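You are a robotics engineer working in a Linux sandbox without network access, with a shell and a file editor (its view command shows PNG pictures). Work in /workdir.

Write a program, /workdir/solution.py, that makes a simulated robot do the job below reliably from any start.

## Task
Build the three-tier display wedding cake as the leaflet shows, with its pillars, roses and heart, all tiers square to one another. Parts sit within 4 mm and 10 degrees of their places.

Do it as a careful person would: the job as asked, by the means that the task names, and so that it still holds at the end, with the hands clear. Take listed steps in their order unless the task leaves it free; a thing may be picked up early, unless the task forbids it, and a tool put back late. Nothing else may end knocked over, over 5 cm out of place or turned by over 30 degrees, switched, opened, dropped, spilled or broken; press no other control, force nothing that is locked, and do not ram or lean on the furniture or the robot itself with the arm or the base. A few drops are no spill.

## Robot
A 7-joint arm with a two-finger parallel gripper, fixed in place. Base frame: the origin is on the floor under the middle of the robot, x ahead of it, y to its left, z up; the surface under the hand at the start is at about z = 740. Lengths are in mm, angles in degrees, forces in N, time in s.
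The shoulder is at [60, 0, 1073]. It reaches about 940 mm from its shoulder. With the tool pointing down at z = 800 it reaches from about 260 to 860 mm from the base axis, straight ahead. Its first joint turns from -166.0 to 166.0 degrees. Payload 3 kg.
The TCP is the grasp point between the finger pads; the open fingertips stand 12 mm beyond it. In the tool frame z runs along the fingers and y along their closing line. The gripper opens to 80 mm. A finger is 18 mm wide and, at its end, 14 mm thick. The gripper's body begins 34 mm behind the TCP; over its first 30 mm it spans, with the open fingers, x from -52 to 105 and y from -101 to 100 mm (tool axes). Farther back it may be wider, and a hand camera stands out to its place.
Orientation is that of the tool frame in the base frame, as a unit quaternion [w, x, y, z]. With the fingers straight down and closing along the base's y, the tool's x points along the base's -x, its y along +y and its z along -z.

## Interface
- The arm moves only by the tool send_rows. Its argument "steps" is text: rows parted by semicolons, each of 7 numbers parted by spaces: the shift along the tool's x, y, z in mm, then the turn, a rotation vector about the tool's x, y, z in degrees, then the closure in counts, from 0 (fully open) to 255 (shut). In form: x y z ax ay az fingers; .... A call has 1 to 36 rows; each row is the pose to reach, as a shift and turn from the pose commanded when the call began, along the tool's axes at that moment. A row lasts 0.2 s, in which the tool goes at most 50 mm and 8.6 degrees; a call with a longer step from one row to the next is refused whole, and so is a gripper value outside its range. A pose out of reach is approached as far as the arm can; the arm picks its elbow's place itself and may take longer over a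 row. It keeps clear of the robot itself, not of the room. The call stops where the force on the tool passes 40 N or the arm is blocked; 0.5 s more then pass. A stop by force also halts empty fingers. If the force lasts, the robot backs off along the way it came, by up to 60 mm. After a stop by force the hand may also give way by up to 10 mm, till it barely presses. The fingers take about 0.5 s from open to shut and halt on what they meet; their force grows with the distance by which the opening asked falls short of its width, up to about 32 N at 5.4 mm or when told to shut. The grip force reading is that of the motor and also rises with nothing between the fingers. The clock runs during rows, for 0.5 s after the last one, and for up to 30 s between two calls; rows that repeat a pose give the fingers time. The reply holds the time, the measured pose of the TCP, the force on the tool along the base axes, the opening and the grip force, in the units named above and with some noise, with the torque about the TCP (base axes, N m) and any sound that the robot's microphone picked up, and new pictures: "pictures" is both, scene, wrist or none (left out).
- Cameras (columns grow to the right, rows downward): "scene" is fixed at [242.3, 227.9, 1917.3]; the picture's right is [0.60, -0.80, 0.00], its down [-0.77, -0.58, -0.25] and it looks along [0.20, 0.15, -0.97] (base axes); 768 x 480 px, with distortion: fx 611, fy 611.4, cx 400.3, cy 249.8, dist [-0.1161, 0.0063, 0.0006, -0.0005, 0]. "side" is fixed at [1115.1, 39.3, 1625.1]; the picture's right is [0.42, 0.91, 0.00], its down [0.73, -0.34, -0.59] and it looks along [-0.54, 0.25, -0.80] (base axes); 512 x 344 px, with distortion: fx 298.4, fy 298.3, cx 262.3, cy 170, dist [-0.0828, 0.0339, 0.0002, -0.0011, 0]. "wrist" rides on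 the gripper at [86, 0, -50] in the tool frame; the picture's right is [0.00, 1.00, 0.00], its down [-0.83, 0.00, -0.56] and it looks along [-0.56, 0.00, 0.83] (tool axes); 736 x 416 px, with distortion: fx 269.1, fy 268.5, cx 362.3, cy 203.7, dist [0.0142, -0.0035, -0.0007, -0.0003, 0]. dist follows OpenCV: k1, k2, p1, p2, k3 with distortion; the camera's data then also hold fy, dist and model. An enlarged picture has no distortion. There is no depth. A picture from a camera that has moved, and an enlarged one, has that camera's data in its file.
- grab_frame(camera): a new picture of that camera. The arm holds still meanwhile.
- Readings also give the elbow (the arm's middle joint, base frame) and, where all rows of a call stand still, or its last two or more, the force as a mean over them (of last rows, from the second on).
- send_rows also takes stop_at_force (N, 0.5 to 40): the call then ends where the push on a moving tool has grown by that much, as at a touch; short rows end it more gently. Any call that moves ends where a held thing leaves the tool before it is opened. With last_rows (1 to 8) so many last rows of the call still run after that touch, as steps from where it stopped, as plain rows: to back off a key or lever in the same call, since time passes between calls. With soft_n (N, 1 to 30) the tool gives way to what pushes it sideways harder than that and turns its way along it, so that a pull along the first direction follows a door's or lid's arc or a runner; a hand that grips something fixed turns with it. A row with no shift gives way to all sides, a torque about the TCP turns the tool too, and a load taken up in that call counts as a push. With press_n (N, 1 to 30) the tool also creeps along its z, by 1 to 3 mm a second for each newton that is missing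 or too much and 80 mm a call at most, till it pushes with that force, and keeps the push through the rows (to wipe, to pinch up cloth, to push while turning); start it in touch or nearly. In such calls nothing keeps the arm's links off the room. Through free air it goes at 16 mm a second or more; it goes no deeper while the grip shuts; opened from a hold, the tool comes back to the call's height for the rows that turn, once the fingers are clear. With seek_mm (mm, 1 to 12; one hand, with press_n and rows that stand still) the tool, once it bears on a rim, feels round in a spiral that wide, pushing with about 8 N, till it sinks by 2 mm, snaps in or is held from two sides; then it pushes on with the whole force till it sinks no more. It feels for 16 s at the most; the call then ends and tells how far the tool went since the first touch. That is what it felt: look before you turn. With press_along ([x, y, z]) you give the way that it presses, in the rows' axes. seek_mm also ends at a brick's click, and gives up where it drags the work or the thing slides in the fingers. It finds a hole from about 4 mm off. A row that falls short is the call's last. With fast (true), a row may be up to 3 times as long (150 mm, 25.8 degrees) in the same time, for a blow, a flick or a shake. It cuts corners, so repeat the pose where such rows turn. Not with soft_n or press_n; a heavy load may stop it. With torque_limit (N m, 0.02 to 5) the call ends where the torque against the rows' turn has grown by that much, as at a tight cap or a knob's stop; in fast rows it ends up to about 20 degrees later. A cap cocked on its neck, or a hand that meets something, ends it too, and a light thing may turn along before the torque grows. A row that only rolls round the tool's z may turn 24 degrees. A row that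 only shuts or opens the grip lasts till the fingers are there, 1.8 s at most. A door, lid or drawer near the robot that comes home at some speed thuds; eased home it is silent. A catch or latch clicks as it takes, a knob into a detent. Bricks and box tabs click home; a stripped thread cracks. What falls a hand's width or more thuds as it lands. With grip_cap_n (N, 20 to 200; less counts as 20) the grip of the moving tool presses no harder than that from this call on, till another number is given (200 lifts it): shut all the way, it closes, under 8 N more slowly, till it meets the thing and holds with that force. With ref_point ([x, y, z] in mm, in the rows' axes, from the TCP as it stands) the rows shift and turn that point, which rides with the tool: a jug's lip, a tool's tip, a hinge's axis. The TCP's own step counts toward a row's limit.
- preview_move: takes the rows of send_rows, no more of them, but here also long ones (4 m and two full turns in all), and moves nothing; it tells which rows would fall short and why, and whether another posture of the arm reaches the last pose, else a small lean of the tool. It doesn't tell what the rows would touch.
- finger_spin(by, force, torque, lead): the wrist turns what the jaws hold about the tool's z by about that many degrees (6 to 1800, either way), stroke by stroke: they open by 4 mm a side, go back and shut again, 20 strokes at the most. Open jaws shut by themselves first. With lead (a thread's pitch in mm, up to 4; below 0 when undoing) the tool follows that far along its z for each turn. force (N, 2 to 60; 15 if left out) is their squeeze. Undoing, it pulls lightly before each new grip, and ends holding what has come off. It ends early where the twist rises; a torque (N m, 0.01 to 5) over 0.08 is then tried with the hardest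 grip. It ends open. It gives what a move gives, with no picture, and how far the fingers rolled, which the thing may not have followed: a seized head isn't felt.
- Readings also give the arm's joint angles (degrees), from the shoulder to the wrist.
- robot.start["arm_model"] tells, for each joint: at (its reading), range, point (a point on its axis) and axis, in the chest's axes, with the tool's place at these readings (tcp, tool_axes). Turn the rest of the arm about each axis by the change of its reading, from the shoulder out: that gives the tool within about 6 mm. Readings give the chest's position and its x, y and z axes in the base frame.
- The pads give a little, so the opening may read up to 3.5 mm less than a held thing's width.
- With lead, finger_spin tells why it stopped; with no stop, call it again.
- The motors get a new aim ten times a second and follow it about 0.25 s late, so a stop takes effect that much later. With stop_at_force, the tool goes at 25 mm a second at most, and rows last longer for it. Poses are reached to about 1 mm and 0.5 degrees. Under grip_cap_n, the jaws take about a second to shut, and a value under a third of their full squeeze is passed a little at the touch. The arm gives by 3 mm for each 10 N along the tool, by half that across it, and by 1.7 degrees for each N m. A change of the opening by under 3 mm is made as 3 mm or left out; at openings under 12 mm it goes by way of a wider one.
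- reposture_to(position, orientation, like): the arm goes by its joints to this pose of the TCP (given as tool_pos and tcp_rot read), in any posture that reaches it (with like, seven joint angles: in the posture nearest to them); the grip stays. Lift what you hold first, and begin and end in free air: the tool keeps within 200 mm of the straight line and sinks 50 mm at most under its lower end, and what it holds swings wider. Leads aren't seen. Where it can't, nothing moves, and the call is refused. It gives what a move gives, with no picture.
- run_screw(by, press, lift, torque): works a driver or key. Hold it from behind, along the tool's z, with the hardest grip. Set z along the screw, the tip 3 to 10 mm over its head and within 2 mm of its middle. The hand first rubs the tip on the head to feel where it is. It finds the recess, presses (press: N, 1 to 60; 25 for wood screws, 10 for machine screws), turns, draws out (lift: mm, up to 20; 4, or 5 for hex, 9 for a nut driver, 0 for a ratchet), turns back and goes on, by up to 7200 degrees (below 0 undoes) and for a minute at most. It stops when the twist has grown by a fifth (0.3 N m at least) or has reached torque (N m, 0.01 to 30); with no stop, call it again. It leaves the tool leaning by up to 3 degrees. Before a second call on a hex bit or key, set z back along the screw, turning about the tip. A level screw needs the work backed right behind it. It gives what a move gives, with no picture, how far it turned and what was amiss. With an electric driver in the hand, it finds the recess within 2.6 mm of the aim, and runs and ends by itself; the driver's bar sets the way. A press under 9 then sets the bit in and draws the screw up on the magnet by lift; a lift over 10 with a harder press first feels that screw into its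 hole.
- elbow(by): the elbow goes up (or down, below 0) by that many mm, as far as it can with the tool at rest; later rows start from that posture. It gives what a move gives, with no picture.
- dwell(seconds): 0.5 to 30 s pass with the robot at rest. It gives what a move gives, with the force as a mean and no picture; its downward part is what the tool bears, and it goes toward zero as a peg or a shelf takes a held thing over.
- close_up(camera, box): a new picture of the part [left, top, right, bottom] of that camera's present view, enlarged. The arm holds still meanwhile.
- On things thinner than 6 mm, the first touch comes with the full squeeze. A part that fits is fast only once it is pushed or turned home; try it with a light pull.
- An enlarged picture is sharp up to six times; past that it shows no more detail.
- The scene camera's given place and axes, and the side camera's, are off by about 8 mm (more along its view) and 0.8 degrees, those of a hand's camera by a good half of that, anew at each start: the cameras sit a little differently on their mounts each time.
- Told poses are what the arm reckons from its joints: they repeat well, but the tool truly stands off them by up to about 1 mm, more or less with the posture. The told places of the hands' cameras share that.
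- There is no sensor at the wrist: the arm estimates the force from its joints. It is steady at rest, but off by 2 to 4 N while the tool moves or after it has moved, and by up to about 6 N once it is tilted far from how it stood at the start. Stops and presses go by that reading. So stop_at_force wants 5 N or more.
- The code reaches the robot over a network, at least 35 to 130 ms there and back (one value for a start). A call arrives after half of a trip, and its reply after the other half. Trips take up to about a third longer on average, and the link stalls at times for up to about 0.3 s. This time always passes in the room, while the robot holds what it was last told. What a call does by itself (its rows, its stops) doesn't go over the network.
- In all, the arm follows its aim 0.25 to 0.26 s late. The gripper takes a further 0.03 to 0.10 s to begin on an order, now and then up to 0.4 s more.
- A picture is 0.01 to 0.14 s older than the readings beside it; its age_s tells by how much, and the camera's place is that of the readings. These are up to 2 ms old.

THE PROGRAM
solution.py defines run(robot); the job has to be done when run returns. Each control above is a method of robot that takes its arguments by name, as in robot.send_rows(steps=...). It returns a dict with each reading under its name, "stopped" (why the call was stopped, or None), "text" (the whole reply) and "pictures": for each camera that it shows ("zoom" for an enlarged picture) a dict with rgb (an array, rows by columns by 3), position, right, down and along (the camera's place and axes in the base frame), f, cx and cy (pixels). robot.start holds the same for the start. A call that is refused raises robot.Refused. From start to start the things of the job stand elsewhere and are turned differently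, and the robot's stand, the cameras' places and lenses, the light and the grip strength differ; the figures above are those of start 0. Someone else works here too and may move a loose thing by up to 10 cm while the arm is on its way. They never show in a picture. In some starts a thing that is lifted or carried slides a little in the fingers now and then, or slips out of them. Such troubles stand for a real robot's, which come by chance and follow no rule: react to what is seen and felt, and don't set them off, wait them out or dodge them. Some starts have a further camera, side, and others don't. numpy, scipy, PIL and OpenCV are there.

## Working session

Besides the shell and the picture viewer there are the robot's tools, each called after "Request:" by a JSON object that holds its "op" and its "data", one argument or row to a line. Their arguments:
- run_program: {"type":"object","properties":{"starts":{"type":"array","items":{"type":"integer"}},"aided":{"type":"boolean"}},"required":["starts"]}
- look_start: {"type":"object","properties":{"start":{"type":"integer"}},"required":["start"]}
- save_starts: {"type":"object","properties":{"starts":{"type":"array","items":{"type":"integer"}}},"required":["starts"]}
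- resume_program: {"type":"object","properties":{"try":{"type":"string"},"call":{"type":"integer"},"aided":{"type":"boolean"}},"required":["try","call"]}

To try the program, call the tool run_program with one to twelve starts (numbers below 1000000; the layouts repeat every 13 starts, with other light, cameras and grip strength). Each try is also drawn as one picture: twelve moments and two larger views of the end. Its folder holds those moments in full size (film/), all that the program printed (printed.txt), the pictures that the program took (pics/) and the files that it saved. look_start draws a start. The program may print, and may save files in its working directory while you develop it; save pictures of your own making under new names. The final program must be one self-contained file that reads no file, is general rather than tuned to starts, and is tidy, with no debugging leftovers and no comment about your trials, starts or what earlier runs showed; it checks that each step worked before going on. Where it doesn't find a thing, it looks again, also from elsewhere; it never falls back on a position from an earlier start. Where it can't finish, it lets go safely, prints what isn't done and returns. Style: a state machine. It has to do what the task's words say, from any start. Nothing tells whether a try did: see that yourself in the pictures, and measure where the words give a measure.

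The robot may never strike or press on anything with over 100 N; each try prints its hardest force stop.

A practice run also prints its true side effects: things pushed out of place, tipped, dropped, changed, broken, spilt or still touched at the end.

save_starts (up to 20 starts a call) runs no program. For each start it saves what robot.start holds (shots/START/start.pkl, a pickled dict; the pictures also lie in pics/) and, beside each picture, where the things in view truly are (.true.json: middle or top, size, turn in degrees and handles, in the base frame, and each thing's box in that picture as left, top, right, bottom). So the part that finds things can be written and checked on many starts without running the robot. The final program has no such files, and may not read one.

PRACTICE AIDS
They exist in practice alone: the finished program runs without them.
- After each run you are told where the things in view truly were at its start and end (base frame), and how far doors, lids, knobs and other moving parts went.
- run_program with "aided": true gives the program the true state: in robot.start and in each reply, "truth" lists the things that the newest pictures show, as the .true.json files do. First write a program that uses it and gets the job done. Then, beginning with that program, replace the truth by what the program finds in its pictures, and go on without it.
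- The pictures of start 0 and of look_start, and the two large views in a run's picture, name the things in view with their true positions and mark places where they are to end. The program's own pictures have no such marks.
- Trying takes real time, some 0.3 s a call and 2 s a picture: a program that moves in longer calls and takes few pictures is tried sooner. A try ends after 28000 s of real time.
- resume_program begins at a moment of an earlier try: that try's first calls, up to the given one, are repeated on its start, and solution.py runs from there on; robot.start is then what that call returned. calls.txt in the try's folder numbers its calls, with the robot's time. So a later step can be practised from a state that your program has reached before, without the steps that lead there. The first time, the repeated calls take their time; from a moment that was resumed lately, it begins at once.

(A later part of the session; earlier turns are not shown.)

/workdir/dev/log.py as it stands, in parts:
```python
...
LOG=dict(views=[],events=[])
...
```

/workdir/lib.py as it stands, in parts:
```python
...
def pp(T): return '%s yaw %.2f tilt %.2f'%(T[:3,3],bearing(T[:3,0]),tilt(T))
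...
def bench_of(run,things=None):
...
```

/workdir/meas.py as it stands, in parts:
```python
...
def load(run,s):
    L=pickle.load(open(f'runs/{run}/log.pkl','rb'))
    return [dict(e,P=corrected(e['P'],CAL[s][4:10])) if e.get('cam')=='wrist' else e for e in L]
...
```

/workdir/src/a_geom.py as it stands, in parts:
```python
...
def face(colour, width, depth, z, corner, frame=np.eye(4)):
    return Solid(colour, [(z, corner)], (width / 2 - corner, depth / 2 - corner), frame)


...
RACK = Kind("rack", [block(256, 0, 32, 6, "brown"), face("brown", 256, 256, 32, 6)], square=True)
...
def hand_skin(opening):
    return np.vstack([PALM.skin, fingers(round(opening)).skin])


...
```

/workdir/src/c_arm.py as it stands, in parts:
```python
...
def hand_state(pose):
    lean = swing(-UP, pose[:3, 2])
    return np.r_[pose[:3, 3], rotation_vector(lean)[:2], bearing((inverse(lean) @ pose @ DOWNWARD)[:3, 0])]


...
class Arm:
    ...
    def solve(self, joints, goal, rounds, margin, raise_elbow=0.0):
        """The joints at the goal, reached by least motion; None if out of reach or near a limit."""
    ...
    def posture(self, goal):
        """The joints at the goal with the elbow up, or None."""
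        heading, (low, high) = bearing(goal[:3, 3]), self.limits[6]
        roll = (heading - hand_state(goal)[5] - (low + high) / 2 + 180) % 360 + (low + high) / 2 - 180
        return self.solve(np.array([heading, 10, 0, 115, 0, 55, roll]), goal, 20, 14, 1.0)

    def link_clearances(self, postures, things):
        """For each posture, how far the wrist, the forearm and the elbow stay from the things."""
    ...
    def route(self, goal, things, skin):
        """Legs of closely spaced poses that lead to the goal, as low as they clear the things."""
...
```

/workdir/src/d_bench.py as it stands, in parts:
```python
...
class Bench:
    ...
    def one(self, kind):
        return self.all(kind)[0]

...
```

```bash
cd /workdir; cat src/f_job.py; cat lib.py dev/log.py dev/tr.py sm.py dg.sh ed.py
```

```text
# ------------------------------------------------------------------- the state machine

TOUCH = 7               # the push that counts as a touch
MOST_TROUBLES = 60
NUDGES = [(0, 0), (0, 0), (2.5, 0), (-2.5, 0), (0, 2.5), (0, -2.5)]     # tried in turn where a part won't go in


class State(Enum):
    SURVEY = auto()       # find everything on the table
    CHOOSE = auto()       # pick the next part of the leaflet's current step
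    LOCATE = auto()       # measure that part and plan its grasp
    APPROACH = auto()     # hover over it and look once more
    GRASP = auto()
    LIFT = auto()         # lift it and measure how it is held
    CARRY = auto()
    SET_DOWN = auto()
    RELEASE = auto()
    VERIFY = auto()       # see where the part has come to rest
    REVIEW = auto()       # check a finished step before the next covers it
    RECOVER = auto()
    GIVE_UP = auto()
    FINISH = auto()
    DONE = auto()


class Builder:
    """Each state is a method of the same name that gives the next state."""

    def __init__(self, robot):
        self.robot, self.arm = robot, Arm(robot)
        self.bench = Bench(robot, self.arm)
        self.part = self.pick = self.placing = None
        self.hold = None            # the part's pose in the tool frame, while it is held
        self.settled_hold = None    # the same, as of the grasp or the last slide
        self.aside = False          # whether the held part is to be put down off the cake
        self.reviewed = 0           # how many of the leaflet's steps are done and checked
        self.surveys = self.troubles = self.troubles_in_hand = 0
        self.failures = Counter()

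    def run(self):
        state = State.SURVEY
        while state is not State.DONE:
            try:
                state = getattr(self, state.name.lower())()
            except (Trouble, self.robot.Refused) as trouble:
                print(f"{state.name.lower()}: {trouble}")
                self.troubles += 1
                if state is State.GIVE_UP:
                    break
                state = State.RECOVER if self.troubles < MOST_TROUBLES else State.GIVE_UP
        undone = [kind.name for kind, _, _ in STEPS[self.reviewed:]]
        print("Not done: " + ", ".join(undone) if undone else "The cake is built.")

    # ---- the held part

    @property
    def held(self):
        return Thing(self.part.kind, self.arm.pose @ self.hold)

    def check_grip(self):
        if not -6 < self.arm.opening - self.pick.grip.width < 3:
            raise Trouble(f"the {self.part.kind.name} is not in the fingers")

    def measure_hold(self, view):
        """Fits the held part in a view.  It may have slid, or swung about the closing line."""
        self.check_grip()
        tool, best = self.arm.pose, (0.35, None)
        for slide, swung in product((0, 6, 12), (0, -12, 12, -25, 25)):
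            guess = shift(z=-slide) @ tool @ turn(y=swung) @ self.settled_hold
            pose, share = fit(Thing(self.part.kind, guess), [view], [], (0.4, 1, 1, 1, 2, 1), (5, 3, 1.5, 0.8), tool)
            best = max(best, (np.nan_to_num(share) - slide / 200 - abs(swung) / 400, pose), key=lambda result: result[0])
            if best[0] > 0.8:
                break
        if best[1] is not None:
            self.hold = inverse(tool) @ best[1]
            if length((self.hold - self.settled_hold)[:3, 3]) > 2.5:
                self.settled_hold = self.hold

    def aim(self):
        """The tool's pose that brings the part, as it is held now, to its place."""
        seat, part = self.placing.seat, self.placing.tool @ self.hold
        if seat is None:
            return shift(z=self.placing.floor - transform(part, self.part.kind.corners)[:, 2].min()) @ self.placing.tool
        if self.part.kind.square:
            return nearest_quarter(seat.pose, part) @ inverse(self.hold)
        return placed(swing(part[:3, 2], seat.pose[:3, 2]) @ part, seat.pose[:3, 3]) @ inverse(self.hold)

    def height_left(self):
        return (self.aim() - self.arm.pose)[2, 3]

    # ---- states

    def survey(self):
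        bench, turn_ = self.bench, self.surveys
        self.surveys += 1
        if bench.calibrated:
            views = [view for k in (turn_, turn_ + 1) for view in bench.take_overviews(*OVERVIEWS[k % len(OVERVIEWS)])]
        else:
            views = bench.start_survey()
        bench.take_stock(views, [kind for kind, _, _ in STEPS[self.reviewed:]])
        return State.CHOOSE

    def choose(self):
        kind, _, points = STEPS[self.reviewed]
        parts = [thing for thing in self.bench.all(kind) if not thing.built_in]
        if len(self.bench.all(kind)) - len(parts) >= len(points):
            return State.REVIEW
        if not parts:
            raise Trouble(f"no {kind.name} was found")
        self.part = min(parts, key=lambda thing: (self.failures[thing], thing.seat is not None, tilt(thing.pose) < 20))
        return State.LOCATE

    def locate(self):
        bench, part = self.bench, self.part
        if not part.seat or self.failures[part]:
            if not bench.locate(part):
                raise Trouble(f"the {part.kind.name} is no longer where it was")
        self.failures[part] += 1
        self.pick = Planner(bench, part).best_pick(part)
        if self.pick is None:
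            raise Trouble(f"no way to take the {part.kind.name}")
        return State.APPROACH

    def approach(self):
        bench, part, before = self.bench, self.part, self.part.pose
        self.arm.open_to(self.pick.grip.width + SPARE_OPENING)
        bench.travel(shift(z=HOVER) @ self.pick.tool)
        there = bench.confirm(part, [bench.close_up(part)], SEATED if part.seat else (1.5, 1.5, 0.5, 1, 1, 1.5))
        correction = part.pose @ inverse(before)
        if there is False or length(transform(correction, part.middle) - part.middle) > 4:
            raise Trouble(f"the {part.kind.name} has moved")
        self.pick.tool = correction @ self.pick.tool if part.kind.square else \
            shift(*transform(correction, self.pick.tool[:3, 3]) - self.pick.tool[:3, 3]) @ self.pick.tool
        self.pick.part = correction @ self.pick.part
        return State.GRASP

    def grasp(self):
        arm, grip = self.arm, self.pick.grip
        if not (arm.glide(shift(z=HOVER - 15) @ self.pick.tool, 8)
                and arm.glide(self.pick.tool, 4.5, stop_at_force=TOUCH + 2)):
            raise Trouble("the fingers met something")
        arm.settle(self.pick.tool)
        arm.open_to(0)
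        self.check_grip()
        hold = inverse(arm.pose) @ self.pick.part
        self.hold = self.settled_hold = shift(y=-transform(hold, grip.point)[1]) @ hold
        self.bench.things.remove(self.part)
        self.aside, self.troubles_in_hand = False, 0
        return State.LIFT

    def lift(self):
        if not self.arm.rise(self.part.kind.depth + 20, 5, stop_at_force=25):
            raise Trouble(f"the {self.part.kind.name} did not come up")
        self.part.seat = None
        self.measure_hold(self.bench.close_up(self.held))
        return State.CARRY

    def carry(self):
        bench, kind = self.bench, self.part.kind
        self.placing = Planner(bench, self.part, 0.2).best_placing(self.hold, self.pick.grip, self.aside)
        if self.placing is None:
            raise Trouble(f"no place to put the {kind.name}")
        bench.travel(shift(z=(kind.depth if self.placing.seat else 0) + 15) @ self.aim(), Thing(kind, self.hold))
        self.check_grip()
        return State.SET_DOWN

    def set_down(self):
        arm, bench, kind, seat = self.arm, self.bench, self.part.kind, self.placing.seat
        depth = kind.depth if seat else 0
        for nudge in NUDGES:
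            views = [bench.close_up(self.held, 18), bench.picture()]
            self.measure_hold(views[0])
            if seat:
                bench.check_holder(seat, views, self.held)
            goal = shift(*(turn(z=hand_state(arm.pose)[5])[:2, :2] @ nudge)) @ self.aim()
            if length(rotation_vector(inverse(goal) @ self.placing.tool)) > 6:
                return State.CARRY
            if not arm.glide(shift(z=depth + 4) @ goal, 4, stop_at_force=TOUCH + 3):
                raise Trouble(f"the {kind.name} met something")
            arm.settle(shift(z=depth + 4) @ goal)
            touched = not arm.glide(shift(z=-8) @ goal, 2, stop_at_force=TOUCH)
            self.check_grip()
            if touched and 2.5 < -self.height_left() < depth - 5:
                arm.glide(shift(z=self.height_left() - 3) @ arm.pose, 1.5, stop_at_force=2 * TOUCH)
            if touched and (-self.height_left() < 3 or not seat):
                return State.RELEASE
            arm.rise(depth + 12 + self.height_left(), 5)
            if not touched:
                raise Trouble(f"nothing bore the {kind.name}")
        raise Trouble(f"the {kind.name} did not go in")

    def release(self):
        part, seat = self.part, self.placing.seat
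        part.pose, part.seat = self.aim() @ self.hold, seat
        self.arm.open_to(self.pick.grip.width + SPARE_OPENING)
        self.hold = None
        self.bench.things.append(part)
        if not self.arm.rise(HOVER, 5, stop_at_force=2 * TOUCH):
            raise Trouble("the fingers caught on something")
        return State.VERIFY

    def verify(self):
        bench, part, seat = self.bench, self.part, self.placing.seat
        if not (seat and bench.confirm(part, [bench.close_up(part)], SEATED) and bench.seat_of(part) is seat):
            if not bench.locate(part):
                raise Trouble(f"the {part.kind.name} is not where it was put")
        if part.built_in:
            self.failures[part] = 0
        return State.CHOOSE

    def review(self):
        bench, (kind, holder, _) = self.bench, STEPS[self.reviewed]
        parts, holder = bench.all(kind), bench.one(holder)
        views = bench.look_round(parts[0] if len(parts) == 1 else holder)
        bench.confirm(holder, views, SEATED if holder.seat else STANDING)
        for part in parts:
            if bench.confirm(part, views, SEATED) is False or bench.seat_of(part) is None:
                if not bench.locate(part):
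                    raise Trouble(f"a {kind.name} is missing from the cake")
        if all(part.built_in for part in parts):
            self.reviewed += 1
        return State.CHOOSE if self.reviewed < len(STEPS) else State.FINISH

    def recover(self):
        arm = self.arm
        if self.hold is not None and arm.opening > self.pick.grip.width - 6:
            self.troubles_in_hand += 1
            if self.troubles_in_hand > 5:
                return State.GIVE_UP
            self.aside = True
            arm.rise(20, 5, stop_at_force=25)
            return State.CARRY
        self.hold = None
        if arm.closure == 255:
            arm.open_to(arm.opening + SPARE_OPENING)
        arm.rise(HOVER, 5, stop_at_force=25)
        return State.SURVEY

    def give_up(self):
        if self.hold is not None:
            self.arm.rise(-400, 5, stop_at_force=TOUCH)
            self.arm.open_to(self.pick.grip.width + SPARE_OPENING)
        self.arm.rise(HOVER + 40, 5, stop_at_force=25)
        return State.DONE

    def finish(self):
        return State.DONE


def run(robot):
    Builder(robot).run()
import glob,pickle,sys,time
exec(''.join(open(f).read() for f in sorted(glob.glob('/workdir/src/*.py'))))
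np.set_printoptions(precision=2,suppress=True,linewidth=170)
CAL=pickle.load(open('/workdir/cal.pkl','rb'))
def oldviews(run,s):
    L=pickle.load(open(f'/workdir/runs/{run}/log.pkl','rb')); out=[]
    for e in L:
        if e.get('cam')=='wrist':
            T=shift(*e['p']); T[:3,:3]=e['R']
            v=View(e['P'],Thing(fingers(round(e['w'])),T)); v.pose=v.told@shift(*CAL[s][4:7])@turn(*CAL[s][7:10]); v.tag=e['tag']; v.e=e; out.append(v)
    return out,L
def draw(v,things,others=(),sc=1,allsol=False,col=(0,255,255)):
    im=cv2.resize(v.rgb,None,fx=sc,fy=sc,interpolation=cv2.INTER_CUBIC) if sc!=1 else v.rgb.copy()
    for t in things:
        if allsol:
            for s in t.kind.solids:
                for r in s.rings:
                    W=transform(t.pose,r)
                    if ((W-v.eye)@v.pose[:3,2]>5).all(): cv2.polylines(im,[np.int32((v.project(W)+.5)*sc*16-8)],True,col,1,cv2.LINE_AA,4)
        else:
            P=v.outline(t,[o for o in others if o is not t])[:,:3]
            for p in v.project(transform(t.pose,P)): cv2.circle(im,tuple(np.int32((p+.5)*sc*16-8)),14,col,-1,cv2.LINE_AA,4)
    return im
def crop(v,im,X,half,out=360,sc=1):
    c=(v.project(np.array(X,float))+.5)*sc-.5; h=half*v.pixels_per_mm(np.array(X,float))*sc; k=out/2/h
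    return cv2.warpAffine(im,np.array([[k,0,out/2-k*c[0]],[0,k,out/2-k*c[1]]]),(out,out),flags=cv2.INTER_AREA if k<1 else cv2.INTER_LINEAR)
def sheet(ims,cols=2,f='/workdir/v/m.png'):
    H=max(i.shape[0] for i in ims);W=max(i.shape[1] for i in ims); o=np.zeros((H*-(-len(ims)//cols),W*cols,3),np.uint8)
    for k,i in enumerate(ims): o[k//cols*H:k//cols*H+i.shape[0],k%cols*W:k%cols*W+i.shape[1]]=i
    cv2.imwrite(f,o[...,::-1])
def pp(T): return '%s yaw %.2f tilt %.2f'%(T[:3,3],bearing(T[:3,0]),tilt(T))
import json,os
KINDS={k.name:k for k in list(globals().values()) if isinstance(k,Kind)}
def runviews(run,sel=None):
    d=glob.glob(f'/workdir/runs/{run}*')[0] if not os.path.isdir(f'/workdir/runs/{run}') else f'/workdir/runs/{run}'
    LOG=pickle.load(open(d+'/log.pkl','rb'))
    fs=[f for f in sorted(glob.glob(d+'/pics/*.json'),key=lambda f:int(os.path.basename(f).split('_')[0])) if not os.path.basename(f).startswith('000') and 'true' not in f and 'side' not in f and 'scene' not in f]
    js=[(f,json.load(open(f))) for f in fs]; out=[]; k=0
    for i,e in enumerate(LOG['views']):
        while k<len(js) and not (abs(np.array(js[k][1]['position'])-e['told'][:3,3]).max()<.06 and abs(js[k][1]['f']-e['f'])<.06): k+=1
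        if k==len(js): break
        f,j=js[k]; k+=1
        if sel is not None and not (sel(e) if callable(sel) else i in sel): continue
        j['rgb']=cv2.imread(f[:-4]+'png')[...,::-1].copy()
        v=View(j,Thing(fingers(round(e['opening'])),e['tool'])); v.tag=e['tag']; v.e=e; v.index=i
        v.things=[Thing(KINDS[n],T) for n,T in e['things']]
        if 'cal' in LOG: v.pose=shift(*-LOG['cal'][0])@v.told@LOG['cal'][2]
        out.append(v)
    return out,LOG
def bench_of(run,things=None):
    LOG=pickle.load(open(f'/workdir/runs/{run}/log.pkl','rb')); n=int(run.split('start')[1])%13
    class R: start=pickle.load(open(f'/workdir/shots/{n}/start.pkl','rb'))
    if 'start' in LOG: R.start.update(LOG['start'])
    b=Bench(R,Arm(R)); b.offset,b.mount,b.mount_error=LOG['cal']; b.table_tint=LOG['tint']
    items=things or LOG.get('things') or [(n,P,None) for n,P in LOG['views'][-1]['things']]
    b.things=[Thing(KINDS[n],P) for n,P,_ in items]
    if b.all(RACK): b.seats+=[Seat(k,b.one(RACK),p) for k,p in RACK_HOLES]
    for k,h,P in STEPS:
        if b.all(h): b.seats+=[Seat(k,b.one(h),p) for p in P]
    for t,(n,P,s) in zip(b.things,items):
        if s: t.seat=[x for x in b.seats if x.holder.kind.name==s[0] and x.point==s[1] and x.kind is t.kind][0]
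    return b


import pickle as _pk, time as _tm
np.set_printoptions(precision=2,suppress=True,linewidth=200)
LOG=dict(views=[],events=[])
def pp(T): return '%s yaw %.1f tilt %.1f'%(T[:3,3],bearing(T[:3,0]),tilt(T))
_dbg=open('debug.txt','w') if __name__!='solution' or True else None
def dbg(*a): print('[%d v%d cpu%.0f]'%(LOG.get('calls',0),len(LOG['views']),_tm.process_time()),*a,file=_dbg,flush=True)
def _dump(b): return [(t.kind.name,t.pose.copy(),(t.seat.holder.kind.name,t.seat.point) if t.seat else None) for t in b.things]
_pic=Bench.picture
def _picture(self,points=None):
    v=_pic(self,points); v.index=len(LOG['views']); LOG['bench']=None
    LOG['views'].append(dict(told=v.told,pose=v.pose,f=v.focal[0],tool=self.arm.pose,opening=self.arm.opening,tag=LOG.get('tag'),things=[(t.kind.name,t.pose.copy()) for t in self.things],joints=self.arm.joints))
    LOG['cal']=(self.offset,self.mount,self.mount_error); LOG['tint']=self.table_tint
    return v
Bench.picture=_picture
def _save(): _pk.dump(LOG,open('log.pkl','wb'))
def _short(x):
    if isinstance(x,Thing): return '<%s %s>'%(x.kind.name,pp(x.pose))
    if isinstance(x,Kind): return x.name
    if isinstance(x,View): return 'v%s'%getattr(x,'index','?')
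    if isinstance(x,np.ndarray): return pp(x) if x.shape==(4,4) else str(x) if x.size<10 else 'arr'
    if isinstance(x,(list,tuple)): return '['+', '.join(_short(y) for y in x[:7])+']' if not (len(x)>2 and isinstance(x[0],Thing)) else '..'
    if isinstance(x,float): return '%.2f'%x
    if isinstance(x,(Bench,Arm)): return ''
    if isinstance(x,Seat): return 'seat(%s,%s)'%(x.holder.kind.name,x.point)
    return str(x)[:80]
def _trace(owner,name):
    f=owner[name] if isinstance(owner,dict) else getattr(owner,name)
    def g(*a,**k):
        s=', '.join(_short(x) for x in a)
        try: r=f(*a,**k)
        except Trouble as e: dbg(name,s,'TROUBLE',e); raise
        dbg(name,s,'->',_short(r)); return r
    if isinstance(owner,dict): owner[name]=g
    else: setattr(owner,name,g)
class _Counted:
    def __init__(s,r): s._r=r; s.start=r.start; s.Refused=r.Refused
    def __getattr__(s,n):
        f=getattr(s._r,n)
        def g(**k):
            LOG['calls']=LOG.get('calls',0)+1; r=f(**k)
            if r.get('stopped'): dbg("STOP",n,r["stopped"][:70],r.get('tool_pos'),r.get('ft_force'))
            return r
        return g
for n in ('find_large','inspect','spots','locate','confirm'): _trace(Bench,n)
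for n in ('find_loose',): _trace(globals(),n)
_fit=fit
def fit(thing,views,others,spread,reaches=(3,1.5,.8),frame=None):
    r=_fit(thing,views,others,spread,reaches,frame)
    if LOG.get('tag') not in ('survey',) and len(views)<=3:
        d=inverse(frame if frame is not None else shift(*thing.middle)); m=d@r[0]@inverse(thing.pose)@inverse(d)
        dbg('   fit',thing.kind.name,_short(views),'hand' if frame is not None else '','share %.2f'%r[1],'d',m[:3,3],rotation_vector(m))
    return r
def _state(name):
    f=getattr(Builder,name)
    def g(self):
        LOG['tag']=name; dbg('==',name,_short(self.part) if name in('locate',) else '')
        try: r=f(self)
        except Exception as e: dbg('   TROUBLE',repr(e)); raise
        finally: LOG['things']=_dump(self.bench)
        if name=='survey': [dbg('     ',_short(t),_short(t.seat)) for t in self.bench.things[2:]]; _save()
        if name=='locate': dbg('   pick',hand_state(self.pick.tool),'cost %.1f'%self.pick.cost,'grip',self.pick.grip.point)
        if name=='grasp': dbg('   opening',self.arm.opening,'hold',self.hold[:3,3],self.hold[:3,2])
        if name=='carry': dbg('   placing',hand_state(self.placing.tool),'cost %.1f'%self.placing.cost,_short(self.placing.seat))
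        if name=='set_down': dbg('   left %.1f'%self.height_left(),(self.aim()-self.arm.pose)[:3,3],self.arm.force,self.arm.opening)
        if name=='verify' and self.part.seat: m=inverse(self.part.seat.pose)@self.part.pose; dbg('   seated',m[:3,3],tilt(m))
        return r
    setattr(Builder,name,g)
for s in State:
    if s is not State.DONE: _state(s.name.lower())
MOST_TROUBLES=int(8)
def run(robot):
    LOG['start']={k:v for k,v in robot.start.items() if k!='pictures'}
    try: Builder(_Counted(robot)).run()
    finally: _save()
import sys,re,glob
for run in sys.argv[1:]:
  for d in sorted(glob.glob(f'/workdir/runs/{run}*')):
    L=open(d+'/debug.txt').read().split('\n'); out=[]; cur=''
    for l in L:
        tag=l[:l.find(' cpu')]+']' if l.startswith('[') else ''; b=l[l.find(']')+1:].strip()
        if b.startswith('== locate'): m=re.match(r'== locate <(.*?) \[.*tilt (\S+)>',b); out.append(' '+''.join(w[0] for w in m[1].split())+('/%d'%float(m[2]) if float(m[2])>15 else ''))
        elif b.startswith('TROUBLE'): out.append(f' !{tag}{b[16:-1]}!')
        elif b.startswith('placing'): out.append('>rack' if 'rack' in b else '>lay' if 'None' in b else '')
        elif b.startswith('== set_down'): cur=0
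        elif b.startswith('STOP') and 'as much as was asked' not in b and 'changed by' not in b: out.append(f' ({tag}{b[15:80]})')
        elif b.startswith('STOP') and cur!='': cur+=1; out.append('*' if cur>1 else '')
        elif b.startswith('== survey'): out.append(' S')
        elif b.startswith('== '): cur=''
    print(d.split('/')[-1],''.join(out))
#!/bin/sh
# dg.sh run from to : debug lines between call numbers
awk -v a=$2 -v b=$3 '{n=substr($1,2)+0} n>=a&&n<=b' runs/$1/debug.txt | grep -vE 'confirm ,|^\S+ \S+ \S+ +<' | sed 's/ cpu[0-9]*//; s/  */ /g' | cut -c1-${4:-170}
def sub(f,a,b,n=1):
    f='/workdir/src/'+f if '/' not in f else f
    s=open(f).read(); assert s.count(a)>=1,(f,a); open(f,'w').write(s.replace(a,b) if n==0 else s.replace(a,b,n))
def between(f,a,b,new):
    f='/workdir/src/'+f if '/' not in f else f
    s=open(f).read(); i=s.index(a); j=s.index(b,i+1) if b else len(s); open(f,'w').write(s[:i]+new+s[j:])
```

```bash
cd /workdir; python3 sm.py 013; ./dg.sh 013_start0 235 262; echo; ./dg.sh 013_start2 515 560; ls runs/013_start0
```

```text
013_start0  S sr/88>lay sr/75>lay sr/178>lay sr sr/89 sr/88 sr/179 ![247 v74]'no free way for the arm'! S ![249 v74]'no free way for the arm'! S ![251 v74]'no free way for the arm'! S ![253 v74]'no free way for the arm'! S ![255 v74]'no free way for the arm'! S ![257 v74]'no free way for the arm'! S ![259 v74]'no free way for the arm'! S ![261 v74]'no free way for the arm'!
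013_start1  S sr/87>lay sr/179>lay ![119 v43]'the small rose met something'!>lay sr/19***** ![210 v65]'the small rose did not go in'!>rack***** ![261 v77]'the small rose did not go in'!>rack***** ![313 v89]'the small rose did not go in'!>rack***** ![360 v101]'the small rose did not go in'!>rack***** ![410 v113]'the small rose did not go in'!>rack***** ![461 v125]'the small rose did not go in'!
013_start2  S sr/89>lay sr sr sr sr/87 lp lp lp lp lp mt lr sp sp sp sp sp tt ![521 v143]'no way to take the top tier'! S ![538 v149]'no free way for the arm'! S ![553 v155]'no free way for the arm'! S ![567 v161]'no free way for the arm'! S ![582 v167]'no free way for the arm'! S ![596 v173]'no free way for the arm'! S ![611 v179]'no free way for the arm'! S ![625 v185]'no free way for the arm'!
013_start4  S sr/178>lay sr/178>lay sr sr sr/84 sr/179 ([214 v66]stopped in row 3: the held thing left the tool; the commanded pos) ![214 v66]'the arm was stopped on its way'! S sr/178>lay sr/101* lp lp lp lp lp ([445 v129]stopped in row 4: the held thing left the tool; the commanded pos) ![445 v129]'the arm was stopped on its way'! S lp mt lr sp sp sp sp ([641 v185]stopped in row 30: the held thing left the tool; the commanded po) ![641 v185]'the arm was stopped on its way'! S ![665 v194]'no place to look from'! S ![698 v209]'no place to look from'! S ![734 v224]'no place to look from'! S ![771 v239]'no place to look from'! S ![795 v248]'no place to look from'!
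[235 v71] placing [441.39 347.74 833.23 20.1 -20.44 44.94] cost 1.2 seat(bottom tier,(0, -72, 74))
[235 v71] == set_down 
[237 v73] fit small rose [v71] hand share 0.97 d [-0.21 0.05 -0.13] [ 0.24 -1.97 -0.14]
[237 v73] fit bottom tier [v71, v72] share 0.90 d [-0.42 -0.34 -0.32] [-0.11 0.12 0. ]
[243 v73] STOP send_rows stopped in row 16: the force on the tool changed by as much as was ask [441.4, 347.7, 833.1] [-0.2, -2.7, 2.0]
[243 v73] left -0.0 [-0.47 -0.19 -0.01] [-0.2 -2.7 2. ] 32.1
[243 v73] == release 
[245 v73] == verify 
[246 v74] fit small rose [v73] share 1.00 d [-1.36 0.16 -0.11] [-0.25 -0.04 0.19]
[246 v74] seated [-1.07 -0.85 -0.11] 0.2566047986567501
[246 v74] == choose 
[246 v74] == locate <small rose [405. 227.39 762.51] yaw -151.1 tilt 179.1>
[247 v74] locate , <small rose [405. 227.39 762.51] yaw -151.1 tilt 179.1> TROUBLE no free way for the arm
[247 v74] TROUBLE Trouble('no free way for the arm')
[247 v74] == recover 
[248 v74] == survey 
[249 v74] TROUBLE Trouble('no free way for the arm')
[249 v74] == recover 
[250 v74] == survey 
[251 v74] TROUBLE Trouble('no free way for the arm')
[251 v74] == recover 
[252 v74] == survey 
[253 v74] TROUBLE Trouble('no free way for the arm')
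[253 v74] == recover 
[254 v74] == survey 
[255 v74] TROUBLE Trouble('no free way for the arm')
[255 v74] == recover 
[256 v74] == survey 
[257 v74] TROUBLE Trouble('no free way for the arm')
[257 v74] == recover 
[258 v74] == survey 
[259 v74] TROUBLE Trouble('no free way for the arm')
[259 v74] == recover 
[260 v74] == survey 
[261 v74] TROUBLE Trouble('no free way for the arm')
[261 v74] == give_up 

[515 v140] fit middle tier [v137, v138, v139] share 0.90 d [ 0.01 0.61 -0.3 ] [1.11 0.48 0.17]
[515 v140] fit small plate [v137, v138, v139] share 0.87 d [-0.46 1.05 0.6 ] [-1.32 -0.35 -0.18]
[515 v140] == choose 
[515 v140] == locate <top tier [808.55 377.35 741.31] yaw -46.0 tilt 0.5>
[521 v143] fit top tier [v140, v141, v142] share 0.79 d [-0.35 1.7 -0.12] [-0.34 -0.22 -0.12]
[521 v143] locate , <top tier [808.55 377.35 741.31] yaw -46.0 tilt 0.5> -> True
[521 v143] TROUBLE Trouble('no way to take the top tier')
[521 v143] == recover 
[522 v143] == survey 
[538 v149] TROUBLE Trouble('no free way for the arm')
[538 v149] == recover 
[539 v149] == survey 
[553 v155] TROUBLE Trouble('no free way for the arm')
[553 v155] == recover 
[554 v155] == survey 
calls.txt
debug.txt
film
film.png
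log.pkl
pics
printed.txt
solution.py
```

View /workdir/start0/pics/000_scene.png

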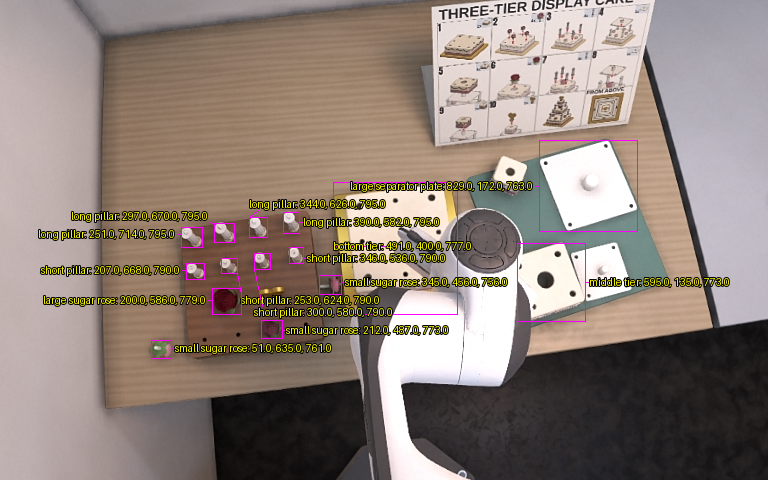

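```bash
cd /workdir; tail -25 runs/013_start0/calls.txt | cut -c1-200; cat > t.py <<'E'
from lib import *
for run in ('013_start0','013_start2'):
    b=bench_of(run); LOG=pickle.load(open(f'runs/{run}/log.pkl','rb'))
    print(run)
    for e in LOG['views'][-12:]: print(e['tag'],e['joints'],hand_state(e['tool']))
    print(b.arm.limits)
E
python3 t.py; sed -n '515,545p' runs/013_start2/calls.txt | cut -c1-150
```

```text
238 547.5 s send_rows
239 548.5 s send_rows
240 549.6 s send_rows
241 550.6 s send_rows
242 551.6 s send_rows
243 555.4 s send_rows
244 557.0 s send_rows
245 560.2 s send_rows
246 560.3 s close_up
247 561.3 s elbow
248 564.8 s send_rows
249 565.7 s elbow
250 569.1 s send_rows
251 570.0 s elbow
252 573.0 s send_rows
253 573.9 s elbow
254 575.1 s send_rows
255 576.0 s elbow
256 577.4 s send_rows
257 578.3 s elbow
258 579.7 s send_rows
259 580.6 s elbow
260 582.0 s send_rows
261 582.9 s elbow
262 584.3 s send_rows
013_start0
lift [ 105.    29.2   -4.7  130.1 -127.5   41.6  -17.6] [  22.    558.1   797.8    50.19  -28.52 -119.67]
set_down [ 18.8  23.5  18.2 135.6  12.7  -8.  -23.9] [542.6  345.4  869.6   21.18 -21.4   44.57]
set_down [ 18.8  23.5  18.2 135.6  12.7  -8.  -23.9] [542.6  345.4  869.6   21.18 -21.4   44.57]
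verify [ 20.9  20.1  16.1 135.5  12.4  -3.5 -23.2] [543.1  347.   889.1   20.27 -20.67  45.19]
locate [  3.3  33.8  -0.9 102.8   1.   73.5  -0.3] [600.3   24.4  844.2   -0.79  30.     2.13]
locate [ 14.3  14.5 -10.  137.5   5.3  28.2  57.5] [559.5   33.2  852.4    0.1   -0.06 -57.49]
locate [ -6.2  14.4   7.2 137.6  -4.1  28.2 -57.7] [559.1   11.9  852.2   -0.1   -0.06  62.1 ]
approach [-32.4  26.5  19.4 135.4  88.3  48.   22.9] [ 558.      7.5   812.9    51.53  -28.   -118.46]
lift [-32.   28.9  18.7 134.5  88.9  47.8  21. ] [ 557.1     6.6   798.2    51.53  -28.   -118.46]
set_down [  39.1   19.3   12.2  126.4  131.7   -8.6 -128.8] [442.1  347.8  869.    20.22 -20.63  44.55]
set_down [  39.1   19.3   12.2  126.4  131.7   -8.6 -128.8] [442.1  347.8  869.    20.22 -20.63  44.55]
verify [  21.1   19.6   31.   125.1  130.7  -14.9 -131.3] [441.2  347.6  888.7   19.72 -19.52  44.94]
[[-164.  164.]
 [ -99.   99.]
 [-164.  164.]
 [   6.  174.]
 [-164.  164.]
 [ -33.  179.]
 [-209.  119.]]
013_start2
survey [ 29.6  24.3 -25.3  85.7  23.1  81.   53.3] [ 693.7   146.9  1077.3    11.82    9.    -53.08]
survey [ 49.1  -1.3  -9.3 118.7  14.7  69.   60.1] [ 433.5   365.2  1076.3     7.01   13.36  -26.25]
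survey [ 64.1   9.1   9.6 105.8  13.2  71.7  63.1] [ 186.9   567.1  1075.9    -1.68   15.1     5.78]
survey [59.8 37.9  4.8 66.9 -3.3 75.4  5.6] [ 397.1   657.7  1047.3    -0.14   -0.21   58.67]
survey [44.1 29.1 -4.7 81.3  2.8 69.6  1.2] [ 594.5   456.3  1046.7     0.33    0.11   37.81]
survey [ 29.5  26.9 -11.4  97.3   6.4  41.5  -2.2] [737.4  238.7  996.4    4.25 -14.34  17.99]
survey [ 28.7  27.  -10.6  97.3   6.7  41.3  -2.4] [737.5  239.   996.     4.69 -14.28  17.88]
survey [43.4 29.1 -3.8 81.   2.  70.   2.1] [ 594.    456.2  1047.7    -0.04    0.11   37.34]
survey [59.1 37.8  5.7 67.1 -3.6 75.1  5.6] [ 396.2   658.2  1046.7     0.      0.     58.98]
survey [62.5 20.   6.7 88.5 -0.6 86.3  5.7] [ 281.9   566.1  1076.8   -13.01    6.82   63.53]
survey [ 43.9  10.6  -5.9 101.5   1.6  82.8   2.3] [ 496.    348.2  1078.1    -8.62   11.99   35.11]
survey [ 23.   37.3 -18.3  62.9   9.8  96.5  -4.2] [ 722.7   133.9  1076.9    -3.01   14.84   10.77]
[[-164.  164.]
 [ -99.   99.]
 [-164.  164.]
 [   6.  174.]
 [-164.  164.]
 [ -33.  179.]
 [-209.  119.]]
515 879.5 s close_up
516 883.0 s send_rows
517 883.0 s close_up
518 885.3 s send_rows
519 885.4 s close_up
520 887.5 s send_rows
521 887.5 s close_up
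522 891.6 s send_rows
523 892.5 s elbow
524 895.2 s send_rows
525 895.3 s grab_frame
526 898.3 s send_rows
527 898.4 s grab_frame
528 899.3 s elbow
529 902.1 s send_rows
530 902.2 s grab_frame
531 903.5 s elbow
532 908.3 s send_rows
533 908.4 s grab_frame
534 911.2 s send_rows
535 911.3 s grab_frame
536 914.1 s send_rows
537 914.2 s grab_frame
538 916.4 s elbow
539 920.1 s send_rows
540 921.0 s elbow
541 922.4 s send_rows
542 922.5 s grab_frame
543 923.4 s elbow
544 926.2 s send_rows
545 926.3 s grab_frame
```

```bash
cd /workdir; cat > t.py <<'E'
from lib import *
import lib
run='013_start2'
b=bench_of(run); LOG=pickle.load(open(f'runs/{run}/log.pkl','rb'))
for t in b.things: print(t.kind.name,pp(t.pose),t.seat and t.seat.holder.kind.name)
arm=b.arm
for vi in (148,154):
    e=LOG['views'][vi]; arm.pose=e['tool']; arm.joints=e['joints']; arm.opening=e['opening']
    print(e['joints'],hand_state(e['tool']))
    def trav(goal,load=None):
        print('goal',hand_state(goal),arm.posture(goal))
        cf=arm.can_follow
        def cf2(poses,things):
            postures=[arm.joints]
            for p in poses:
                postures.append(arm.solve(postures[-1],p,6,3))
                if postures[-1] is None: print('  ik fail at',len(postures),len(poses),hand_state(p),postures[-2]); return False
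            g=arm.link_clearances(postures,things); print('  gaps',g.min(),g[0],g.argmin(),len(g),postures[g.argmin()]); return cf(poses,things)
        arm.can_follow=cf2
        print(arm.route(goal,b.things,hand_skin(arm.opening)) is not None)
        del arm.can_follow
    b.travel=trav
    r=b.one(RACK); b.face(r.middle,160+.7*RACK.radius,0,30,[r],[])
E
python3 t.py
```

```text
table [673.96 508.25 741.1 ] yaw -45.22 tilt 0.01 None
walls [673.96 508.25 741.1 ] yaw -45.22 tilt 0.01 None
bottom tier [559.1  412.02 741.04] yaw -36.79 tilt 0.05 None
leaflet [915.43 346.5  741.41] yaw -45.85 tilt 0.02 None
rack [339.81 587.47 740.07] yaw -45.29 tilt 0.06 None
mat [750.84 151.96 741.12] yaw -43.29 tilt 0.03 None
top tier [808.28 378.93 741.19] yaw -46.11 tilt 0.12 None
heart [348.74 532.34 773.07] yaw -44.88 tilt 0.52 rack
small rose [603.15 470.61 814.01] yaw -51.63 tilt 0.42 bottom tier
small rose [516.03 354.56 814.82] yaw -51.44 tilt 0.46 bottom tier
small rose [501.79 455.47 814.72] yaw -96.60 tilt 0.29 bottom tier
small rose [616.27 368.   814.32] yaw -67.12 tilt 0.13 bottom tier
long pillar [462.07 398.08 815.43] yaw -94.78 tilt 0.21 bottom tier
long pillar [545.02 507.97 815.42] yaw -114.10 tilt 0.22 bottom tier
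long pillar [655.38 425.75 814.95] yaw -127.16 tilt 0.91 bottom tier
long pillar [572.74 315.34 815.02] yaw 143.55 tilt 0.55 bottom tier
large plate [558.62 412.54 877.16] yaw -36.83 tilt 0.05 bottom tier
middle tier [557.33 413.08 882.63] yaw -36.31 tilt 1.49 large plate
large rose [557.69 412.86 932.89] yaw -65.91 tilt 1.34 middle tier
short pillar [502.16 403.21 933.3 ] yaw -111.02 tilt 1.23 middle tier
short pillar [548.99 468.06 934.25] yaw -82.58 tilt 1.35 middle tier
short pillar [613.18 420.51 932.8 ] yaw -81.57 tilt 1.07 middle tier
short pillar [565.91 356.02 931.65] yaw 22.54 tilt 1.47 middle tier
small plate [557.54 411.36 981.29] yaw -36.44 tilt 0.14 middle tier
[ 30.2  24.7 -26.1  85.6  23.3  81.4  53.1] [ 693.    147.6  1075.6    11.71    9.31  -53.08]
goal [354.17 612.45 954.41 -25.97  15.02  59.95] [ 63.61  59.19   0.21  40.99   1.82 109.76   3.96]
  ik fail at 20 24 [ 371.11  589.2  1075.6   -24.08   14.73   54.3 ] [ 59.62  44.05  -0.25  49.71   1.37 112.7   10.98]
  ik fail at 28 32 [ 362.64  600.82 1075.6   -24.08   14.73   54.3 ] [ 60.87  50.94   1.36  37.72   1.34 117.75  13.67]
  ik fail at 28 32 [ 375.35  583.39 1075.6   -25.97   15.02   59.95] [ 59.3   48.12  -0.78  42.84  -0.1  119.04  -1.35]
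  ik fail at 34 37 [ 354.17  612.45 1075.6   -25.97   15.02   59.95] [ 72.21  42.98 -18.21  53.29  11.22 111.96  -2.49]
  ik fail at 21 26 [ 371.11  589.2  1110.6   -24.08   14.73   54.3 ] [ 59.58  48.42  -0.29  36.88   1.5  121.15  11.16]
  ik fail at 28 34 [ 371.11  589.2  1110.6   -22.2    14.45   48.65] [ 60.08  47.77   0.34  37.99   2.22 118.89  18.02]
  ik fail at 28 34 [ 396.52  554.34 1110.6   -25.97   15.02   59.95] [ 57.33  44.82  -1.84  43.39  -0.99 121.72  -4.57]
  ik fail at 35 39 [ 354.17  612.45 1110.6   -25.97   15.02   59.95] [ 70.4   46.17 -18.06  42.32  12.1  119.54  -1.87]
  ik fail at 21 28 [ 388.05  565.96 1150.6   -22.2    14.45   48.65] [ 57.98  44.58  -1.85  37.48   2.17 122.71  14.15]
  ik fail at 27 36 [ 388.05  565.96 1150.6   -18.43   13.88   37.35] [ 58.7   39.46  -1.87  46.35   3.91 115.46  26.35]
  ik fail at 28 36 [ 417.7   525.29 1150.6   -25.97   15.02   59.95] [ 55.22  45.    -3.02  37.07  -2.   127.74  -8.25]
  ik fail at 35 41 [ 357.69  576.12 1150.6   -23.08   13.35   59.95] [ 73.32  32.2  -19.92  60.14   8.81 112.53  -4.15]
  ik fail at 21 31 [ 421.93  519.48 1205.6   -18.43   13.88   37.35] [ 54.85  37.5   -5.22  41.22   3.56 122.79  19.77]
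  ik fail at 27 39 [ 404.99  542.72 1205.6   -14.66   13.31   26.04] [ 57.09  37.13  -4.25  42.     6.08 118.89  35.  ]
  ik fail at 27 39 [ 481.23  438.13 1205.6   -25.97   15.02   59.95] [ 48.59  41.99  -6.31  34.11  -5.81 132.73 -20.01]
  ik fail at 37 44 [ 357.69  576.12 1205.6   -23.08   13.35   59.95] [ 69.56  39.55 -19.79  39.13  11.27 126.01  -3.68]
  ik fail at 19 35 [ 489.7   426.51 1275.6   -10.9    12.74   14.74] [ 49.34  30.5  -15.13  42.71   8.85 122.86  29.93]
  ik fail at 25 43 [ 438.88  496.23 1275.6    -7.13   12.16    3.44] [ 54.8   31.67 -11.4   40.94  12.09 119.64  51.56]
  ik fail at 20 43 [ 582.88  298.67 1275.6   -12.78   13.02   20.39] [ 37.68  35.11 -18.28  35.22   6.2  126.92   9.45]
  ik fail at 38 48 [ 361.21  539.79 1275.6   -20.2    11.68   59.95] [ 68.95  35.47 -23.13  34.98  11.88 131.1   -6.19]
False
[ 30.1  27.2 -12.2  97.    7.4  41.3  -2.8] [738.7  239.2  996.     4.59 -14.41  17.88]
goal [354.17 612.45 954.41 -25.97  15.02  59.95] [ 63.61  59.19   0.21  40.99   1.82 109.76   3.96]
  ik fail at 26 27 [354.17 612.45 996.   -25.97  15.02  59.95] [62.32 41.66  0.09 65.43  1.05 99.55  2.38]
  ik fail at 27 28 [ 354.17  612.45 1031.    -25.97   15.02   59.95] [ 62.04  41.18   0.54  61.15   0.82 104.32   2.59]
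  ik fail at 17 19 [ 354.17  612.45 1071.    -25.97   15.02   59.95] [ 60.29  55.44   3.03  30.35  -2.33 121.31   4.93]
  ik fail at 21 23 [ 354.17  612.45 1071.    -25.97   15.02   59.95] [ 61.14  57.11   4.03  27.31  -2.87 121.9    7.04]
  ik fail at 19 23 [ 409.1   559.13 1071.    -25.97   15.02   59.95] [ 55.59  49.7    0.01  40.75  -2.51 119.45  -5.  ]
  ik fail at 28 30 [ 354.17  612.45 1071.    -25.97   15.02   59.95] [ 61.77  41.81   1.05  54.24   0.57 110.59   2.84]
  ik fail at 18 23 [ 381.64  585.79 1126.    -23.79   12.92   56.95] [ 58.17  50.15   1.76  31.37  -3.46 122.57   4.41]
  ik fail at 22 27 [ 371.65  595.48 1126.    -23.19   12.35   56.13] [ 59.73  50.94   3.62  29.98  -4.24 121.68   8.76]
  ik fail at 16 27 [ 546.43  425.82 1126.    -25.97   15.02   59.95] [ 44.67  42.17  -4.69  46.    -6.9  116.36 -17.35]
  ik fail at 30 34 [ 354.17  612.45 1126.    -25.97   15.02   59.95] [ 61.7   49.22   1.68  33.11   0.17 124.31   3.21]
  ik fail at 18 27 [ 436.57  532.46 1196.    -19.42    8.71   50.94] [ 53.89  39.59  -1.24  39.37  -4.88 118.73   3.19]
  ik fail at 22 31 [ 406.6   561.55 1196.    -17.63    7.     48.48] [ 56.87  37.25   1.94  43.54  -5.68 114.09  12.27]
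  ik fail at 16 31 [ 581.39  391.89 1196.    -20.41    9.67   52.3 ] [ 41.52  40.86  -7.18  37.94  -6.19 117.32 -15.14]
  ik fail at 31 38 [ 357.14  576.84 1196.    -23.08   13.35   59.95] [ 59.97  36.48   1.75  44.36  -0.47 122.5    1.47]
False
```

```bash
cd /workdir; ./dg.sh 013_start4 625 700 200 | grep -v '   fit'; grep -n '^\[66[0-9]' runs/013_start4/debug.txt | head -30 | cut -c1-200
```

```text
[625 v182] STOP send_rows stopped in row 17: the force on the tool changed by as much as was ask [618.9, 481.1, 977.2] [-1.9, 0.8, -0.7]
[625 v182] left 0.1 [-0.31 -0.37 0.09] [-1.9 0.8 -0.7] 18.0
[625 v182] == release 
[627 v182] == verify 
[628 v183] fit short pillar [v182] share 0.84 d [ 0.21 0.57 -0.75] [-0.26 0.22 -0.02]
[628 v183] seated [-0.25 0.44 -0.75] 0.34181233080621404
[628 v183] == choose 
[628 v183] == locate <short pillar [430.53 611.68 772.41] yaw -44.5 tilt 0.4>
[628 v183] pick [430.54 611.99 817.91 -0.39 0.01 88.85] cost 0.1 grip (0, 0, 45.5)
[628 v183] == approach 
[631 v184] fit short pillar [v183] share 0.92 d [-0.73 1.39 -0.12] [-0.43 -0.03 0.01]
[631 v184] == grasp 
[638 v184] opening 18.0 hold [ 0.88 -0.03 45.12] [-0.01 0. -1. ]
[638 v184] == lift 
[640 v185] fit short pillar [v184] hand share 0.93 d [-0.29 0.3 -0.75] [0.41 0.62 0.06]
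[640 v185] == carry 
[641 v185] STOP send_rows stopped in row 30: the held thing left the tool; the commanded pose is [549.0, 418.4, 1012.3] [-1.5, 0.1, 0.3]
[641 v185] TROUBLE Trouble('the arm was stopped on its way')
[641 v185] == recover 
[643 v185] == survey 
[665 v194] spots , short pillar, [v185, v186, v187, v188, v189, v190, v191] -> [[882.27 641.53 766.15], [674.58 84.78 783.05], [705.79 127.14 774.18], [913.42 661.26 766.16], [955.87 669.65 751.17], [
[665 v194] inspect , short pillar, [882.27 641.53 766.15] TROUBLE no place to look from
[665 v194] TROUBLE Trouble('no place to look from')
[665 v194] == recover 
[666 v194] == survey 
[684 v203] spots , short pillar, [v194, v195, v196, v197, v198, v199, v200] -> [[709.14 367.54 801.38], [674.58 84.78 766.05], [890.76 644.34 766.15], [468.7 359.58 751.02], [705.79 127.14 774.18], [8
[691 v206] find_loose short pillar, [v203, v204, v205], .., [ 0.16 -0.2 ], [709.14 367.54 801.38] -> [[721.48 419.37 775.61] yaw -124.7 tilt 69.4, 0.61, 0.35]
[691 v206] inspect , short pillar, [709.14 367.54 801.38] -> None
[698 v209] find_loose short pillar, [v206, v207, v208], .., [ 0.16 -0.2 ], [674.58 84.78 766.05] -> [[710. 51.31 761.7 ] yaw -77.2 tilt 100.0, 0.99, 0.03]
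[698 v209] inspect , short pillar, [674.58 84.78 766.05] -> None
[698 v209] inspect , short pillar, [890.76 644.34 766.15] TROUBLE no place to look from
[698 v209] TROUBLE Trouble('no place to look from')
[698 v209] == recover 
[699 v209] == survey 
664:[665 v194 cpu233] confirm , <rack [339.74 658.15 738.95] yaw -45.1 tilt 0.1>, [v191, v192, v193], [4, 4, 0.15, 0.03, 0.03, 3], [12, 6, 3, 1.50] -> True
665:[665 v194 cpu234] confirm , <short pillar [294.81 748.4  770.65] yaw -45.1 tilt 0.1>, [v185, v186, v187, v188, v189, v190, v191], [2, 2, 0.70, 0.70, 0.70, 8] -> False
666:[665 v194 cpu235] confirm , <short pillar [339.97 703.06 770.75] yaw -45.1 tilt 0.1>, [v185, v186, v187, v188, v189, v190, v191], [2, 2, 0.70, 0.70, 0.70, 8] -> False
667:[665 v194 cpu235] confirm , <short pillar [385.14 657.71 770.84] yaw -45.1 tilt 0.1>, [v185, v186, v187, v188, v189, v190, v191], [2, 2, 0.70, 0.70, 0.70, 8] -> False
668:[665 v194 cpu236] confirm , <short pillar [430.31 612.37 770.93] yaw -45.1 tilt 0.1>, [v185, v186, v187, v188, v189, v190, v191], [2, 2, 0.70, 0.70, 0.70, 8] -> False
669:[665 v194 cpu236] confirm , <short pillar [561.86 424.53 932.95] yaw -45.1 tilt 0.2>, [v185, v186, v187, v188, v189, v190, v191], [2, 2, 0.70, 0.70, 0.70, 8] -> False
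670:[665 v194 cpu237] spots , short pillar, [v185, v186, v187, v188, v189, v190, v191] -> [[882.27 641.53 766.15], [674.58  84.78 783.05], [705.79 127.14 774.18], [913.42 661.26 766.16], [955.87 669.6
671:[665 v194 cpu237] inspect , short pillar, [882.27 641.53 766.15] TROUBLE no place to look from
672:[665 v194 cpu237]    TROUBLE Trouble('no place to look from')
673:[665 v194 cpu237] == recover 
674:[666 v194 cpu237] == survey 
```

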